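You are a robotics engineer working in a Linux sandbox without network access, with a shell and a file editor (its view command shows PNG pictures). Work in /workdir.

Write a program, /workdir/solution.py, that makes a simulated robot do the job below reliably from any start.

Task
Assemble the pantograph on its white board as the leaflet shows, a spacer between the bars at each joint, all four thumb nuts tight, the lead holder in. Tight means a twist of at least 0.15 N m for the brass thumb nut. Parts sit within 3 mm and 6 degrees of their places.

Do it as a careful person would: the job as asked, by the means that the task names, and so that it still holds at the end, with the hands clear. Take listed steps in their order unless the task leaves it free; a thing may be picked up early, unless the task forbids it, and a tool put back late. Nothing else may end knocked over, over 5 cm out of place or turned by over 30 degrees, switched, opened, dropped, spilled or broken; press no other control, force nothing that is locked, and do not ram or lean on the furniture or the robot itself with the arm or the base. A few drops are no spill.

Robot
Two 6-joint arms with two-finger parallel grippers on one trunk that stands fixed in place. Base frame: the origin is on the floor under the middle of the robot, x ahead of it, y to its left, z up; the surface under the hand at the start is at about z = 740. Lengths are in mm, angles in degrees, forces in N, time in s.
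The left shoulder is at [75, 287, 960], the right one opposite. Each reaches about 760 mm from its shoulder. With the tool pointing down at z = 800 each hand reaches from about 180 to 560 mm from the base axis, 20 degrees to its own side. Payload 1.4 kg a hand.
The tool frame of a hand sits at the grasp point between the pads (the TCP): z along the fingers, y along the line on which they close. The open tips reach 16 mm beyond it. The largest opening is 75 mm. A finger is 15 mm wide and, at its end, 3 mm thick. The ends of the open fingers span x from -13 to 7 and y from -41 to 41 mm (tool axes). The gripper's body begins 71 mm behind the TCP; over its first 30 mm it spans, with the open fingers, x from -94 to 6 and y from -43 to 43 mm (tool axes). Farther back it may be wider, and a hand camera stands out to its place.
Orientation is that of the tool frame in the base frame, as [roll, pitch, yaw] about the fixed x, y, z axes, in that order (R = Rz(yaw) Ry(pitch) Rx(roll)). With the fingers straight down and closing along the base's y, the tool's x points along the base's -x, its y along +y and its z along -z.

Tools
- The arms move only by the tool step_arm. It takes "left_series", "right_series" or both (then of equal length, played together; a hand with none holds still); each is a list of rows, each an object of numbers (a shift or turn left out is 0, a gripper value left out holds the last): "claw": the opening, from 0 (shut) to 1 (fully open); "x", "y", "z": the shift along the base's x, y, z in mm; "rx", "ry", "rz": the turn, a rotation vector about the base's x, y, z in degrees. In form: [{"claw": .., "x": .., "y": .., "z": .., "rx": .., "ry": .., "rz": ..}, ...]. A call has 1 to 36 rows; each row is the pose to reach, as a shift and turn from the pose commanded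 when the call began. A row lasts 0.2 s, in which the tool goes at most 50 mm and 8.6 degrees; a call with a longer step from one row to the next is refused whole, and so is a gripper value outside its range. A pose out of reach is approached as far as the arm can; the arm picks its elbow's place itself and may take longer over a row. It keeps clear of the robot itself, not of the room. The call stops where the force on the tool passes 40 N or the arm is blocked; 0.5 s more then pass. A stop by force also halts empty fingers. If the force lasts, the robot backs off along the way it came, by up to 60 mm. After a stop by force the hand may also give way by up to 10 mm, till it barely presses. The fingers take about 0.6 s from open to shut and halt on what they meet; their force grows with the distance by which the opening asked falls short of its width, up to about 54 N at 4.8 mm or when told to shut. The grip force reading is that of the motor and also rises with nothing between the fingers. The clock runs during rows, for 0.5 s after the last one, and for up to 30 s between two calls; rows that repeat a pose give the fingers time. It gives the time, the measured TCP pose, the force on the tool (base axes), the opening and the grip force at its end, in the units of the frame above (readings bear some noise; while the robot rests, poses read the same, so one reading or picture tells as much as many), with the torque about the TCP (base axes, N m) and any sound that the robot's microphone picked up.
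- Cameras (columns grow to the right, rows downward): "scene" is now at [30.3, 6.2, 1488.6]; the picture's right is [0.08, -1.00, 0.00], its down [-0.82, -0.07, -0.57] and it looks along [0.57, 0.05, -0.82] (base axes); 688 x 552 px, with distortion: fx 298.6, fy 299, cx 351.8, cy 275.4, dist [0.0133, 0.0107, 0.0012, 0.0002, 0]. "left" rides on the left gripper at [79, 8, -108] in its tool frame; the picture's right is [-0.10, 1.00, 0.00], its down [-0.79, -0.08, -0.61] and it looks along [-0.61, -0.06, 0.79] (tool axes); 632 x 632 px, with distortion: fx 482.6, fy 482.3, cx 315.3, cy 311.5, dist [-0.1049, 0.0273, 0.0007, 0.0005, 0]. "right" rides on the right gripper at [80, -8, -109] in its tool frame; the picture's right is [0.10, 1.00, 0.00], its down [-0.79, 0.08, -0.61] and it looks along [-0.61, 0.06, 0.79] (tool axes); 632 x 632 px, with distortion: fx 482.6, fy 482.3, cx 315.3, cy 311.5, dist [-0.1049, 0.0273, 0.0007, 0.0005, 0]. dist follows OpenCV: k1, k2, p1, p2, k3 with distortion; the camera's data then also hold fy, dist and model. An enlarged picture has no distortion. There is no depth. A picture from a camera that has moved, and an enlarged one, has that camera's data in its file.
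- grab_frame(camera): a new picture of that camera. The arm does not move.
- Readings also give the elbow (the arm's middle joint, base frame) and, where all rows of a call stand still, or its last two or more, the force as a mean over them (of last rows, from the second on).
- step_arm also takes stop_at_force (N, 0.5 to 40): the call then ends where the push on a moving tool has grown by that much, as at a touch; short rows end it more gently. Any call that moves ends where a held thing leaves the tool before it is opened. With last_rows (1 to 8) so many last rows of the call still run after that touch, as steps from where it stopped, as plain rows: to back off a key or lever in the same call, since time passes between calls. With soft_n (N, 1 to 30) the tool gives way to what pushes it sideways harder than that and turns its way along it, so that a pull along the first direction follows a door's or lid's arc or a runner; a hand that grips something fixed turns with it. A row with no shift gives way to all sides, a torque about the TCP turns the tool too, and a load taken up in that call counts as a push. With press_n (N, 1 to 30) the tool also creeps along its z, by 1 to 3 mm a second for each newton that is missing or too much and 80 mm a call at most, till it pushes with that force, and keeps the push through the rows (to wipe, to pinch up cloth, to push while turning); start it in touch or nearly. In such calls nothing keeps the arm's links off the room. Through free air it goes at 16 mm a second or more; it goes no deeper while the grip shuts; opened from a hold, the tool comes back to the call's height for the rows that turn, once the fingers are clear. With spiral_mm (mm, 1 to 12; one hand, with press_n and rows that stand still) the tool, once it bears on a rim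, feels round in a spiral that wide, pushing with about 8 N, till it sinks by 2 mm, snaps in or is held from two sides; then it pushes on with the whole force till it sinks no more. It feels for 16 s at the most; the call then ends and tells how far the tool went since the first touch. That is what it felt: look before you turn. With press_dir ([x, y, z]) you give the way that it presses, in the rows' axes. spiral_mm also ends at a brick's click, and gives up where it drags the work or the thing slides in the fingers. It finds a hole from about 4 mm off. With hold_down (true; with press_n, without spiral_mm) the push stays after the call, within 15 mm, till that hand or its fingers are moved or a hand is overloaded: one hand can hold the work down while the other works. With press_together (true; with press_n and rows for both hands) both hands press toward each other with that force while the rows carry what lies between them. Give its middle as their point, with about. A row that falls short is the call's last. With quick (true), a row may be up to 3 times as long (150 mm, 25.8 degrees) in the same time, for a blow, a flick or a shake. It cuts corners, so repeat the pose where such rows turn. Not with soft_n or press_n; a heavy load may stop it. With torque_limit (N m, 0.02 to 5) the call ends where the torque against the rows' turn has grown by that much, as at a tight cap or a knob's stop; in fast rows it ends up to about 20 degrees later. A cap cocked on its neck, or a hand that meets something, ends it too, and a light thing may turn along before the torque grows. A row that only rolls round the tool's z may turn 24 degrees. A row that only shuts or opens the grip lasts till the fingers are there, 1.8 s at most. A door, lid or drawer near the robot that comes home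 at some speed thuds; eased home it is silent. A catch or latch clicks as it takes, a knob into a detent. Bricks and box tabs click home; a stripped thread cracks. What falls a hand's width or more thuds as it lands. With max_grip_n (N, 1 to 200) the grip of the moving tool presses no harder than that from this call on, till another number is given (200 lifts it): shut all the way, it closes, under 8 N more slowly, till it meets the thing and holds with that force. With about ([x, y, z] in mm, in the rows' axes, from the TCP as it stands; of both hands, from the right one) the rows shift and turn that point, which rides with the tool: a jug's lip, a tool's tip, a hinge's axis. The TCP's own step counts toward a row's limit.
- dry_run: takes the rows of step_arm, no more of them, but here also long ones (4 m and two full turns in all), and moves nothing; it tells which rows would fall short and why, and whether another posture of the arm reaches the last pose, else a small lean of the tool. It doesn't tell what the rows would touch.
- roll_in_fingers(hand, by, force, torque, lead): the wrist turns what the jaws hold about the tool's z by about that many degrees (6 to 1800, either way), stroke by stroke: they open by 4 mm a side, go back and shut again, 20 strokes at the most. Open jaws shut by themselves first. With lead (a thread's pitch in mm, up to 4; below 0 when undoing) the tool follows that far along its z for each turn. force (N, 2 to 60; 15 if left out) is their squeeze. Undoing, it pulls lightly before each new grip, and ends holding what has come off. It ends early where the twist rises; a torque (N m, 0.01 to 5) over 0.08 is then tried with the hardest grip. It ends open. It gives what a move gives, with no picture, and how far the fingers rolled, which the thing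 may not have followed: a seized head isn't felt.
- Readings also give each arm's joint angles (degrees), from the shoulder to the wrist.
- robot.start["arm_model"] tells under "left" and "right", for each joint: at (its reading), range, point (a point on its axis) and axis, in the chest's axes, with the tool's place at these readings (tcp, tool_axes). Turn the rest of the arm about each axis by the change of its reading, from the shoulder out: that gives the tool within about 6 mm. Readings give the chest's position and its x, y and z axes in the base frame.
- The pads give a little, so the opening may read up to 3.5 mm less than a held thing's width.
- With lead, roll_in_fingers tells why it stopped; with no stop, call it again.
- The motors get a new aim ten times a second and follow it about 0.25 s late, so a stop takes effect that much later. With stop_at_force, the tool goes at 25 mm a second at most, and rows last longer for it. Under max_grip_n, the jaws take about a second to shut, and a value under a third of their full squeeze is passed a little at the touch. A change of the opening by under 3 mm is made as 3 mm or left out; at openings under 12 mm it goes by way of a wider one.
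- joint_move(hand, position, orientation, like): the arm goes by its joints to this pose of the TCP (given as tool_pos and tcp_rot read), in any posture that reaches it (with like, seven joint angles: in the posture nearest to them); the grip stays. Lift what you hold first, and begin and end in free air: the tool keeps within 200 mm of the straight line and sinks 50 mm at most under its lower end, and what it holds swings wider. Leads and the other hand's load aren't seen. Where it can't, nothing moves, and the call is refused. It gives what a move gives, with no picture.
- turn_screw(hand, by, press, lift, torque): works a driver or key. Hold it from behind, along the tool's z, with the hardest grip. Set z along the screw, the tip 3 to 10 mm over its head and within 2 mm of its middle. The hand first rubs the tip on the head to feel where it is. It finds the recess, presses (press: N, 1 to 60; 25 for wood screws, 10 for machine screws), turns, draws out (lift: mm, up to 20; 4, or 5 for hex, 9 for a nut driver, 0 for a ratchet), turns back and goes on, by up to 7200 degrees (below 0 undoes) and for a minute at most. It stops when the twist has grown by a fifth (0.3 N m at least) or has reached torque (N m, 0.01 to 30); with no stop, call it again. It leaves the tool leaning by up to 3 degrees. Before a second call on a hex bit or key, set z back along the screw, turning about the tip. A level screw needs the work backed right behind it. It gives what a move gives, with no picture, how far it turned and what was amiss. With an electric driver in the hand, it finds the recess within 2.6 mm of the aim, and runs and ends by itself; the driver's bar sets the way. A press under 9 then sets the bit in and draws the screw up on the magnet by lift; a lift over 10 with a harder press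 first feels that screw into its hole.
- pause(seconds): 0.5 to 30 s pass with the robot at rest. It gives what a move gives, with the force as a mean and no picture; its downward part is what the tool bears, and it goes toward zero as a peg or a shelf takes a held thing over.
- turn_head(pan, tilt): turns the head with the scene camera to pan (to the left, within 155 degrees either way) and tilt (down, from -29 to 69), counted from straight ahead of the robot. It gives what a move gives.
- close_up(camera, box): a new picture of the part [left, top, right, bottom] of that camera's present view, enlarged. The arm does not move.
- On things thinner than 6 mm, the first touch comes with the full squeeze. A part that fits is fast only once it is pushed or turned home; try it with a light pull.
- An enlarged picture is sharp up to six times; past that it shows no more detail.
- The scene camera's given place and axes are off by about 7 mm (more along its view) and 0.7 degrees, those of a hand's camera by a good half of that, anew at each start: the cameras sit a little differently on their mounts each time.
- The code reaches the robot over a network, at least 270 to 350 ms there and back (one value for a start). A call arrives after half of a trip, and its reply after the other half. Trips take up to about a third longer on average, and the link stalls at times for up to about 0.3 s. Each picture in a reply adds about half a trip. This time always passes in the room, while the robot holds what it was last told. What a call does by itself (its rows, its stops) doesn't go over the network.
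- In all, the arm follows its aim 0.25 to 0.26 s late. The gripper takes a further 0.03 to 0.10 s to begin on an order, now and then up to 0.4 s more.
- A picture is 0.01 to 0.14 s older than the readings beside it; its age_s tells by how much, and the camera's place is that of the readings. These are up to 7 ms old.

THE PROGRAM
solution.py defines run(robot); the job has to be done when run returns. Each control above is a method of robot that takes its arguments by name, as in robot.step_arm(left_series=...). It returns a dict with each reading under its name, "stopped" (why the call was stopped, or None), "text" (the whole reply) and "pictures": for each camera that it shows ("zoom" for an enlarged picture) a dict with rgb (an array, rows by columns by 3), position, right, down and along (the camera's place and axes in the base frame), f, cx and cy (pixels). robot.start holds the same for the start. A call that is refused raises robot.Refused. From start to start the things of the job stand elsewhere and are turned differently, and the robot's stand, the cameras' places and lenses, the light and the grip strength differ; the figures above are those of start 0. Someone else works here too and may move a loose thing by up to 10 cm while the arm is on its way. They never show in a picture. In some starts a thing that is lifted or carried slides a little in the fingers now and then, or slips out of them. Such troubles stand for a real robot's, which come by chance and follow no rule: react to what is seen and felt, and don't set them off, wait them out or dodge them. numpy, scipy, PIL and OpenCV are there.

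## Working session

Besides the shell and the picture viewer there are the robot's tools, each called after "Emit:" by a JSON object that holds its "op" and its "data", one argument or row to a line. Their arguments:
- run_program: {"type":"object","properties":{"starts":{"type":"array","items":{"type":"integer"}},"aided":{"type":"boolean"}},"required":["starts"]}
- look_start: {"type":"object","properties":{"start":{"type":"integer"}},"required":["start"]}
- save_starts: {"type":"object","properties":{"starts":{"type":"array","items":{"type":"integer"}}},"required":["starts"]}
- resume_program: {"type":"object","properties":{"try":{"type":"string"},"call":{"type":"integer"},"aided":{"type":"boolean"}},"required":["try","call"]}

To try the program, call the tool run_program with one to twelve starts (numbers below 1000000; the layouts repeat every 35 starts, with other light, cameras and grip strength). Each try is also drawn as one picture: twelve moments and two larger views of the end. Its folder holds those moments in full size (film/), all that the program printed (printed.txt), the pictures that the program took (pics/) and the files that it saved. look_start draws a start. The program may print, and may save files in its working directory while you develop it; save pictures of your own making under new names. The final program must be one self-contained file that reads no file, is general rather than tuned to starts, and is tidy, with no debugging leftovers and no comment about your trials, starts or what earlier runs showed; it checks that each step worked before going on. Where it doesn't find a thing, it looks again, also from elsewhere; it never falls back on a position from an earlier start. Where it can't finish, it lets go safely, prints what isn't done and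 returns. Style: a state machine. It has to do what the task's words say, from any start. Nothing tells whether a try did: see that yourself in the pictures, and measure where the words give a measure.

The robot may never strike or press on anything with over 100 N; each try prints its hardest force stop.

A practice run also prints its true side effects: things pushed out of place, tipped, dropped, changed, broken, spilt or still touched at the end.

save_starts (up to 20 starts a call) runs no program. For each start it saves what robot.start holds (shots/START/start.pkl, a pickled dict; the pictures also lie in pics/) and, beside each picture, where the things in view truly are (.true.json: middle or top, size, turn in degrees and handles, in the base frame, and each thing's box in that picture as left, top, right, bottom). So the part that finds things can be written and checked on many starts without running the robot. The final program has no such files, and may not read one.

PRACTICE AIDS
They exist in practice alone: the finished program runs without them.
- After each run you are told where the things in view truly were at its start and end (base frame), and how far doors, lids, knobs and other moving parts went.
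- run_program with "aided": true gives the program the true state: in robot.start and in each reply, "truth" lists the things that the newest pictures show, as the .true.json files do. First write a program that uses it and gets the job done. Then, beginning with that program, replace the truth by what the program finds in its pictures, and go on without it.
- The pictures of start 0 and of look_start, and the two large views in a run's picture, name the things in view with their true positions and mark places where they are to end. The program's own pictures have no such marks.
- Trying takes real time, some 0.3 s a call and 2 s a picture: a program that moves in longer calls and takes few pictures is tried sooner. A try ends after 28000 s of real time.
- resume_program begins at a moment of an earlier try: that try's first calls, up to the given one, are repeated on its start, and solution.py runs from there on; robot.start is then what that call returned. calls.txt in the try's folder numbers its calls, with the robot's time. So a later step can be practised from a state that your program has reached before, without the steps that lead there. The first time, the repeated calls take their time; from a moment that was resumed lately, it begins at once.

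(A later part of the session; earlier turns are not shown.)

```bash
cd /workdir; cat src/job.py src/harness.py src/build.py src/lib.py src/ovs.py
```

```text
# ---------------------------------------------------------------- the job

class State(Enum):
    SURVEY = auto()
    CALIBRATE = auto()
    CHOOSE = auto()
    SEEK = auto()
    FETCH = auto()
    LAY_DOWN = auto()
    INSERT = auto()
    CHECK = auto()
    TIGHTEN = auto()
    RECOVER = auto()
    FINISH = auto()
    DONE = auto()


class Job:
    """The state machine. Each state is the method of its name, which returns the next state."""

    PATIENCE = 14
    NUDGES = ((0, 0), (0, 0), (1.2, 0), (-1.2, 0), (0, 1), (0, -1), (2.3, 0), (-2.3, 0), (1.2, 1), (-1.2, -1), (1.2, -1), (-1.2, 1))

    def __init__(self, robot):
        self.robot, self.scene, self.arms = robot, Scene(robot), [Arm(robot, hand) for hand in SIDE]
        self.state, self.arm, self.troubles = State.SURVEY, self.arms[0], 0
        self.route = self.grasp = self.origin = self.destination = None

    def run(self):
        while self.state is not State.DONE:
            checkpoint(self)  # DEV
            try:
                self.state = getattr(self, self.state.name.lower())()
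            except (Trouble, self.robot.Refused) as trouble:
                print(f"{self.state.name.lower()}: {trouble}")
                log("TROUBLE", self.state.name, trouble)  # DEV
                self.troubles += 1
                self.state = State.RECOVER if self.troubles < self.PATIENCE + 3 else State.DONE
        for goal in self.open_goals():
            print(f"not done: {goal.name}")

    def open_goals(self):
        done = [part.goal for part in self.scene.parts if part.kind is not NUT or part.tight]
        return [goal for goal in GOALS if goal not in done]

    def use(self, arm):
        """Makes room for an arm, or for the head's view."""
        for other in self.arms:
            if other is not arm:
                other.park(self.scene.skyline())
        self.arm = arm or self.arm

    def clear(self):
        """Lifts the hand in use over everything."""
        self.arm.travel(self.arm.target, self.scene.skyline())

    def let_go(self):
        self.arm.load = None
        self.arm.grip(self.grasp.width + PLAY)

    # The states.

    def survey(self):
        self.use(None)
        if self.scene.board is None:
            self.robot.turn_head(pan=(0, 8, -8)[self.troubles % 3], tilt=(56, 50)[self.troubles % 2])
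        self.scene.survey()
        return State.CHOOSE if all(arm.samples for arm in self.arms) else State.CALIBRATE

    def calibrate(self):
        for arm in self.arms:
            self.use(arm)
            calibrate(self.scene, arm)
        self.use(None)
        if norm(difference(self.scene.find_board(self.scene.overview()), self.scene.board)) > 2:
            self.arm.samples = []
            raise Trouble("the board has been moved")
        return State.CHOOSE

    def choose(self):
        goal = next(iter(self.open_goals()), None)
        if goal is None:
            return State.FINISH
        if any(part.goal is goal for part in self.scene.parts):
            return State.TIGHTEN
        parts = self.scene.loose(goal.kind)
        routes = [Route(self.scene, self.arms, part, goal) for part in parts if part.pose is not None]
        for self.route in sorted(routes, key=lambda route: route.pick(search=False)[0] + route.part.failures):
            if np.isfinite(self.route.pick()[0]):
                return State.FETCH
        if len(routes) < len(parts):
            return State.SEEK
        raise Trouble(f"there is no way to take a {goal.kind.name} to its place")

    def seek(self):
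        """Looks over the table from the hands for parts that the head does not see."""
        scene, kind = self.scene, self.open_goals()[0].kind
        middle, missing = np.mean([T[:3, 3] for T in scene.mats.values()], 0), len(scene.missing())
        for y, x in itertools.product((-300, -120, -470, 60, 240, 420), (90, -70)):
            point = middle + [x, y, 0]
            arm = min(self.arms, key=lambda arm: norm(point - ARM_BASE[arm.hand]))
            bearing, steps = arm.bearing(point) + 25 * (self.troubles % 3 - 1), np.arange(20)
            trials = flat(*point, bearing) @ pose(tool_rot(0, 2.0 * steps), stack(-50 - 8 * steps, 0, 130))
            self.use(arm)
            arm.travel(trials[(arm.margin(trials) > 5).argmax()], scene.skyline(), FULL_OPENING)
            view = arm.look()
            scene.note_grey(arm.hand, view)
            scene.discover([view], arm.hand, kind)
            overlay(view, scene.bodies())  # DEV
            if len(scene.missing()) < missing:
                return State.CHOOSE
        raise Trouble(f"a {kind.name} is not to be found")

    def fetch(self):
        scene, route, part = self.scene, self.route, self.route.part
        cost, arm, self.grasp = route.pick()
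        log("FETCH", route.goal.name, arm.hand, "cost", cost, "at", part.centre, "lean", 180 - tilt(part.pose @ self.grasp.tool), "width", self.grasp.width)  # DEV
        if np.isinf(cost):
            return State.CHOOSE
        self.use(arm)
        arm.travel(part.pose @ self.grasp.tool, scene.skyline(), self.grasp.width + PLAY)
        seen = sight_loose(scene, arm, part)
        if seen is None or (norm(difference(seen, part.pose).reshape(2, 3)) > [7, 12]).any():
            return self.lost(part, seen)
        tool = seen @ self.grasp.tool
        arm.move(raised(tool, arm.target[2, 3] - tool[2, 3]))
        arm.settle(tool, 1.3)
        if route.relief.clearance(part.pose @ self.grasp.tool, *gripper_points(self.grasp.width)[2]) < 2.0 and part.kind.size[2] < 5:
            arm.lift(-3.5, 10.0)
            arm.lift(arm.pose[2, 3] - arm.target[2, 3] + 1.0)
        self.origin = arm.target
        arm.grip(0.0)
        log("gripped", arm.gap, difference(arm.pose, tool))  # DEV
        if not max(self.grasp.width - 4.5, 1.5) < arm.gap < self.grasp.width + 3.5:
            part.failures += 1
            self.let_go()
            raise Trouble(f"the fingers missed the {part.kind.name}")
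        arm.load, part.pose = Body(part.kind.shape, inv(shifted(tool, (arm.pose - tool)[:3, 3] @ (IDENTITY - np.outer(tool[:3, 1], tool[:3, 1])))) @ seen), None
        self.clear()
        sight_load(arm, part.kind)
        self.destination, is_goal = route.place(arm, self.grasp.width)
        return State.INSERT if is_goal else State.LAY_DOWN

    def lost(self, part, seen):
        """Deals with a part that is not as it was thought to lie."""
        scene, arm = self.scene, self.arm
        part.failures += 1
        scene.doubted.append(part.body)
        part.pose = seen
        if seen is None:
            arm.travel(raised(arm.target, 60), scene.skyline(), FULL_OPENING)
            scene.discover([arm.look()], arm.hand, part.kind)
        if part.pose is None or part.failures > 3:
            raise Trouble(f"the {part.kind.name} is not where it was")
        return State.CHOOSE

    def lay_down(self):
        arm, part = self.arm, self.route.part
        log("LAY", apply(self.destination, part.kind.centre), tilt(self.destination), heading(self.destination[:3, 0]))  # DEV
        arm.travel(self.destination @ inv(arm.load.pose), self.scene.skyline())
        sight_load(arm, part.kind)
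        tool = self.destination @ inv(arm.load.pose)
        arm.move(raised(tool, arm.target[2, 3] - tool[2, 3]))
        arm.move(raised(tool, 6.0))
        arm.lift(-9.0, 15.0)
        arm.lift(max(arm.pose[2, 3] - arm.target[2, 3], 0.0))
        self.let_go()
        part.pose = self.destination
        self.clear()
        return State.FETCH

    def insert(self):
        """Lowers the part onto its seat in steps; where it meets something, it backs off, looks and tries beside."""
        scene, arm, goal = self.scene, self.arm, self.route.goal
        place = raised(inv(scene.board) @ self.destination, -goal.drop)
        ends = stack([-1, 1], 0, 0) * (goal.kind.reach[0] - 12)
        log("INSERT", goal.name, "lean", 180 - tilt(self.destination @ inv(arm.load.pose)))  # DEV
        arm.travel(raised(self.destination, goal.depth - goal.drop) @ inv(arm.load.pose), scene.skyline())
        height = goal.depth + 3.0
        if arm.carried.pose[2, 3] > self.destination[2, 3] + goal.depth + 25:
            arm.move(raised(sight_seat(scene, arm, goal.kind, place), height + 5) @ inv(arm.load.pose))
        for nudge in self.NUDGES:
            seat = sight_seat(scene, arm, goal.kind, place)
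            tool = shifted(seat, turn(2, arm.bearing(seat[:3, 3])) @ [*nudge, height]) @ inv(arm.load.pose)
            arm.settle(tool, 0.55, apply(arm.load.pose, ends))
            while height > goal.drop:
                lower = max(min(height, goal.depth) - 6.5, goal.drop)
                press = 3.0 if lower == goal.drop else 0.0
                arm.lift(lower - press - height, 15.0)
                if goal.kind.long:
                    sight_load(arm, goal.kind)
                over = (apply(arm.carried.pose, ends) - apply(seat, ends))[:, 2].max() - lower
                log("  step", nudge, lower, "over", over, "off", difference(arm.carried.pose, seat), status(arm))  # DEV
                if over > 2.6:
                    arm.lift(height - lower + press)
                    break
                height = lower
            else:
                arm.lift(max(arm.pose[2, 3] - arm.target[2, 3], 0.0))
                self.let_go()
                self.route.part.pose, self.route.part.goal = raised(scene.board @ goal.seat, goal.drop * (goal.kind is NUT)), goal
                self.clear()
                return State.CHECK
        self.route.part.failures += 1
        raise Trouble(f"the {goal.kind.name} does not go in")

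    def check(self):
        """Makes sure that the part just let go sits in its place."""
        scene, arm, part = self.scene, self.arm, self.route.part
        for attempt in range(2):
            if attempt:
                arm.travel(raised(arm.target, 30), scene.skyline(), FULL_OPENING)
            board = sight_board(scene, arm)[0] if attempt else scene.board
            seen = sight_mounted(scene, arm, part)
            seen = None if seen is None else scene.board @ inv(board) @ seen
            if seen is not None and part.fits(seen):
                self.troubles = 0
                return State.CHOOSE
        part.goal, part.pose = None, seen
        part.failures += 1
        raise Trouble(f"the {part.kind.name} does not sit in its place")

    def tighten(self):
        """Runs a nut down stroke by stroke till it binds, then twists it slowly till it holds twice."""
        scene, nut = self.scene, next(part for part in self.scene.parts if part.kind is NUT and part.goal and not part.tight)
        arm, stroke = plan_strokes(scene, self.arms, nut, self.arm)
        log("TIGHTEN", nut.goal.name, arm.hand, len(stroke), 180 - tilt(stroke[0]))  # DEV
        self.use(arm)
        arm.travel(nut.pose @ stroke[len(stroke) // 2], scene.skyline(), NUT_WIDTH + PLAY)
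        seat = sight_board(scene, arm)[0] @ nut.goal.seat
        height, at, held = np.clip(nut.pose[2, 3] - seat[2, 3], 0, nut.goal.drop), len(stroke) // 2, 0
        arm.move(raised(seat, height) @ stroke[at])
        binding, turned = False, 0.0
        while held < 2:
            begin = max(len(stroke) // 2 - 6, 0) if binding else 0
            back = np.linspace(at, begin, abs(at - begin) // 4 + 2).round().astype(int)
            arm.play(raised(seat, height) @ stroke[[*back, begin]], quick=True)
            arm.grip(0.0)
            if abs(arm.gap - NUT_WIDTH + 1.5) > 3:
                raise Trouble("the fingers missed the nut")
            rows = stroke[begin:begin + 13] if binding else stroke[begin::2]
            rows = np.stack([rows, flat(0, 0, 0, -2.0) @ rows], 1).reshape(-1, 4, 4)[:-1] if binding else rows
            start = arm.pose
            stopped = arm.play(raised(seat, height - (2.5 if binding else 1.0)) @ rows, torque_limit=0.18 if binding else 0.1)
            angle = -(heading((arm.pose @ inv(start))[:3, 0]) - 20) % 360 - 20
            log("  stroke", angle, stopped, "height", height, status(arm))  # DEV
            arm.grip(NUT_WIDTH + PLAY - 2)
            at, turned = int(np.clip(begin + angle / 4, 0, len(stroke) - 1)), turned + angle
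            height, held = max(height - angle / 360, 0.0), held + 1 if stopped and binding and (angle < 14 or not held) else 0
            nut.pose, binding = raised(scene.board @ nut.goal.seat, height), stopped
            if turned > 9 * 360:
                raise Trouble("the nut turns without binding")
        nut.pose = scene.board @ nut.goal.seat
        self.clear()
        seen = sight_mounted(scene, arm, nut)
        if seen is None or not nut.fits(seen):
            raise Trouble("the nut binds above its seat")
        nut.tight, self.troubles = True, 0
        return State.CHOOSE

    def recover(self):
        """Frees the hand, putting back what it still holds, and then looks at the scene anew."""
        arm = self.arm
        if arm.load and arm.gap > 1.5:
            self.clear()
            arm.travel(self.origin, self.scene.skyline())
            arm.move(self.origin, 40.0)
        if arm.load:
            self.let_go()
        elif arm.gap < NUT_WIDTH + 3 and not arm.parked:
            arm.grip(arm.gap + PLAY)
        return State.SURVEY if self.troubles < self.PATIENCE else State.FINISH

    def finish(self):
        self.use(None)
        return State.DONE


def run(robot):
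    robot = spy(robot)  # DEV
    return resume(robot).run()  # DEV
    Job(robot).run()
import pickle as _pickle
import glob as _glob
import traceback as _traceback
import time as _time


class Spy:
    """Dev only: counts calls, keeps a log, saves and loads checkpoints."""
    def __init__(self, robot):
        self._robot, self.calls, self.start, self.Refused = robot, RESUME[1] if RESUME else 0, robot.start, robot.Refused
        self.file, self.raw = open("log.txt", "a"), open("raw.txt", "a")
        self.now, self.last_truth, self.reply, self.t0 = robot.start.get("time_s", 0), [], robot.start, _time.time()

    def __getattr__(self, name):
        if name.startswith("__"):
        method = getattr(self._robot, name)
        def call(**k):
            self.calls += 1
            reply = method(**k)
            self.now = reply.get("time_s", self.now)
            if name in ("grab_frame", "close_up"):
                self.last_truth = reply.get("truth", [])
            else:
                self.reply = reply
            plain = ("time_s", "chest", "head pan") + tuple(h + k for h in ("left", "right") for k in (
                "_tool_pos", "_tcp_rot", "_wrist_force", "_mean force", "_ft_torque", "_finger_gap", "_grip_force", "_joint angles", "_elbow", " joints allow"))
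            odd = [l for l in reply["text"].split("\n") if l.strip() and not l.startswith(plain + ("stops so far",)) and "torque grew" not in l] if name not in ("grab_frame", "close_up") else []
            if odd:
                log("TEXT", name, odd)
            hands = [h for h in ("left", "right") if h + "_series" in k or k.get("hand") == h]
            print(self.calls, self.now, name, {q: (len(v) if q.endswith("series") else v) for q, v in k.items()},
                  *[reply.get(h + q) for h in hands for q in ("_tool_pos", "_tcp_rot", "_wrist_force", "_ft_torque", "_finger_gap", "_grip_force")], file=self.raw, flush=True)
            return reply
        return call


def log(*a):
    np.set_printoptions(suppress=True, linewidth=250, precision=1)
    a = [round(float(v), 2) if isinstance(v, (float, np.floating)) else v for v in a]
    print(f"[{SPY.calls} {SPY.now:.0f}s]", *a, file=SPY.file, flush=True)


def status(arm):
    return "F" + str(SPY.reply.get(arm.hand + "_wrist_force")) + " T" + str(SPY.reply.get(arm.hand + "_ft_torque")) + f" gap {arm.gap}"


def versus(T, kind):
    """The estimate minus the truth, both relative to the board."""
    try:
        skin = kind.shape.skin
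        centre = apply(T, (skin.min(0) + skin.max(0)) / 2)
        board = [t for t in SPY.last_truth if t["name"] == "pantograph board"]
        if board:
            SPY.board = flat(*board[0]["centre"][:2], BOARD_TOP, board[0]["yaw"] + 90)
        things = [t for t in SPY.last_truth if t["name"].split()[-1] == kind.name.split()[-1]]
        if not things:
            return ""
        centre = apply(SPY.board @ inv(SPY.job.scene.board), centre)
        t = min(things, key=lambda t: norm(centre - t["centre"]))
        return f"truth {t['centre']} tilt {t['tilt']} yaw {t['yaw']} d {(centre - t['centre']).round(1)} mytilt {tilt(T):.1f}"
    except Exception as e:
        return ""


def _names():
    named = {id(v): k for k, v in globals().items() if isinstance(v, (Shape, Kind)) or isinstance(v, type) and v.__module__ == Spy.__module__}
    named.update({id(g): f"GOALS[{i}]" for i, g in enumerate(GOALS)})
    named.update({id(v.shape): f"{k}.shape" for k, v in globals().items() if isinstance(v, Kind)})
    named.update({id(s): f"State.{s.name}" for s in State})
    return named


def checkpoint(job):
    SPY.job = job
    log("==", job.state.name, f"real {_time.time() - SPY.t0:.0f} cpu {_time.process_time():.0f}")
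    named = _names()
    class P(_pickle.Pickler):
        def persistent_id(self, o):
            if isinstance(o, Spy):
                return "SPY"
            if id(o) in named:
                return named[id(o)]
            if isinstance(o, Relief):
                return "None"
            if isinstance(o, np.ndarray) and o.ndim == 3 and o.shape[0] > 400 and o.shape[1] > 400:
                return f"np.zeros({o.shape}, np.uint8)"
    with open(f"state_{SPY.calls:04d}_{job.state.name}.pkl", "wb") as f:
        P(f).dump(job)


def load_state(path):
    class U(_pickle.Unpickler):
        def persistent_load(self, key):
            return eval(key)
    job = U(open(path, "rb")).load()
    if job.route is not None:
        job.route.relief = job.scene.relief(job.route.part)
    return job


class Runner:
    def __init__(self, job):
        self.job = job

    def run(self):
        try:
            self.job.run()
        except Exception:
            log("CRASH", _traceback.format_exc())
            raise
        log("END", [g.name for g in self.job.open_goals()])


def resume(robot):
    if not RESUME:
        return Runner(Job(robot))
    job = load_state(sorted(_glob.glob(f"/workdir/runs/{RESUME[0]}/state_{RESUME[1]:04d}_{RESUME[2]}*.pkl"))[0])
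    if RESUME[3:]:
        exec(RESUME[3], globals(), dict(job=job))
    return Runner(job)


def spy(robot):
    global SPY
    SPY = Spy(robot)
    return SPY


def overlay(view, things, covers=(), name=""):
    img = ((view.rgb / 255.) ** 0.8 * 255).astype(np.uint8)
    for u in view.project(visible_edges(view, things, covers)[0]):
        cv2.circle(img, (int(u[0] * 16), int(u[1] * 16)), 12, (255, 0, 255), -1, cv2.LINE_AA, 4)
    cv2.imwrite(f"ov_{SPY.calls:04d}{name}.jpg", img[..., ::-1], [cv2.IMWRITE_JPEG_QUALITY, 80])
"""build.py final | dev [TRY CALL STATE [code]]"""
import sys
D = '/workdir/src/'
text = "\n\n\n".join(open(D + f).read().strip("\n") for f in open(D + 'order.txt').read().split()) + "\n"
if sys.argv[1] == 'final':
    text = "".join(l for l in text.splitlines(True) if not l.rstrip().endswith("# DEV"))
else:
    a = sys.argv[2:]
    text += "\n\nRESUME = " + repr((a[0], int(a[1]), *a[2:]) if a else None) + "\n" + open(D + 'harness.py').read()
compile(text, 'solution.py', 'exec')
open('/workdir/solution.py', 'w').write(text)
print(len(text.splitlines()), 'lines')
import os,json,glob,pickle,sys,time
from PIL import Image
sys.path.insert(0,'/workdir/dev')
from mont import mont
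from layouts import layout
D='/workdir/src'
for _f in open(D+'/order.txt').read().split():
    exec(compile(open(D+'/'+_f).read(),_f,'exec'))
np.set_printoptions(suppress=True,linewidth=170,precision=2)
def loadfile(f):
    p=json.load(open(f[:-4]+'.json')); p['rgb']=np.array(Image.open(f).convert('RGB')); return p
def loadpic(run,n):
    return loadfile(glob.glob(f'/workdir/runs/{run}*/pics/{n:03d}_*.png')[0])
def draw(view,bodies,covers=(),up=1,img=None,col=(255,0,255),gamma=0.8):
    if img is None:
        img=cv2.resize(((view.rgb/255.)**gamma*255).astype(np.uint8),None,fx=up,fy=up,interpolation=cv2.INTER_CUBIC)
    if bodies:
        p=view.project(visible_edges(view,bodies,covers)[0])
        for u in (p+0.5)*up-0.5: cv2.circle(img,(int(u[0]*16),int(u[1]*16)),10,col,-1,cv2.LINE_AA,4)
    return img
SURVEYS=(0,1,3,4,5,7,9,12,13,19,25,32)
def survey_pics(s):
    return [loadfile(f) for f in sorted(glob.glob(f'/workdir/runs/008_start{s}/pics/*.png'))[-4:]]
import sys,glob,cv2,numpy as np
sys.path.insert(0,'/workdir/dev')
run,cols,scale=sys.argv[1],int(sys.argv[2]),float(sys.argv[3])
ims=[]
for n in sys.argv[4:]:
    num=''.join(c for c in n if c.isdigit()); suf=n[len(num):]
    fs=sorted(glob.glob(f'/workdir/runs/{run}*/ov_{int(num):04d}{suf}.jpg')) or sorted(glob.glob(f'/workdir/runs/{run}*/ov_{int(num):04d}*.jpg'))
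    im=cv2.imread(fs[0]); im=cv2.resize(im,(int(632*scale),int(632*scale*im.shape[0]/im.shape[1])),interpolation=cv2.INTER_AREA)
    cv2.putText(im,n,(4,16),0,0.55,(0,255,255),2); ims.append(im)
h=max(i.shape[0] for i in ims); w=ims[0].shape[1]
out=np.zeros((h*((len(ims)-1)//cols+1),w*cols,3),np.uint8)
for k,i in enumerate(ims): out[k//cols*h:k//cols*h+i.shape[0],k%cols*w:k%cols*w+w]=i
cv2.imwrite('/tmp/m.png',out)
```

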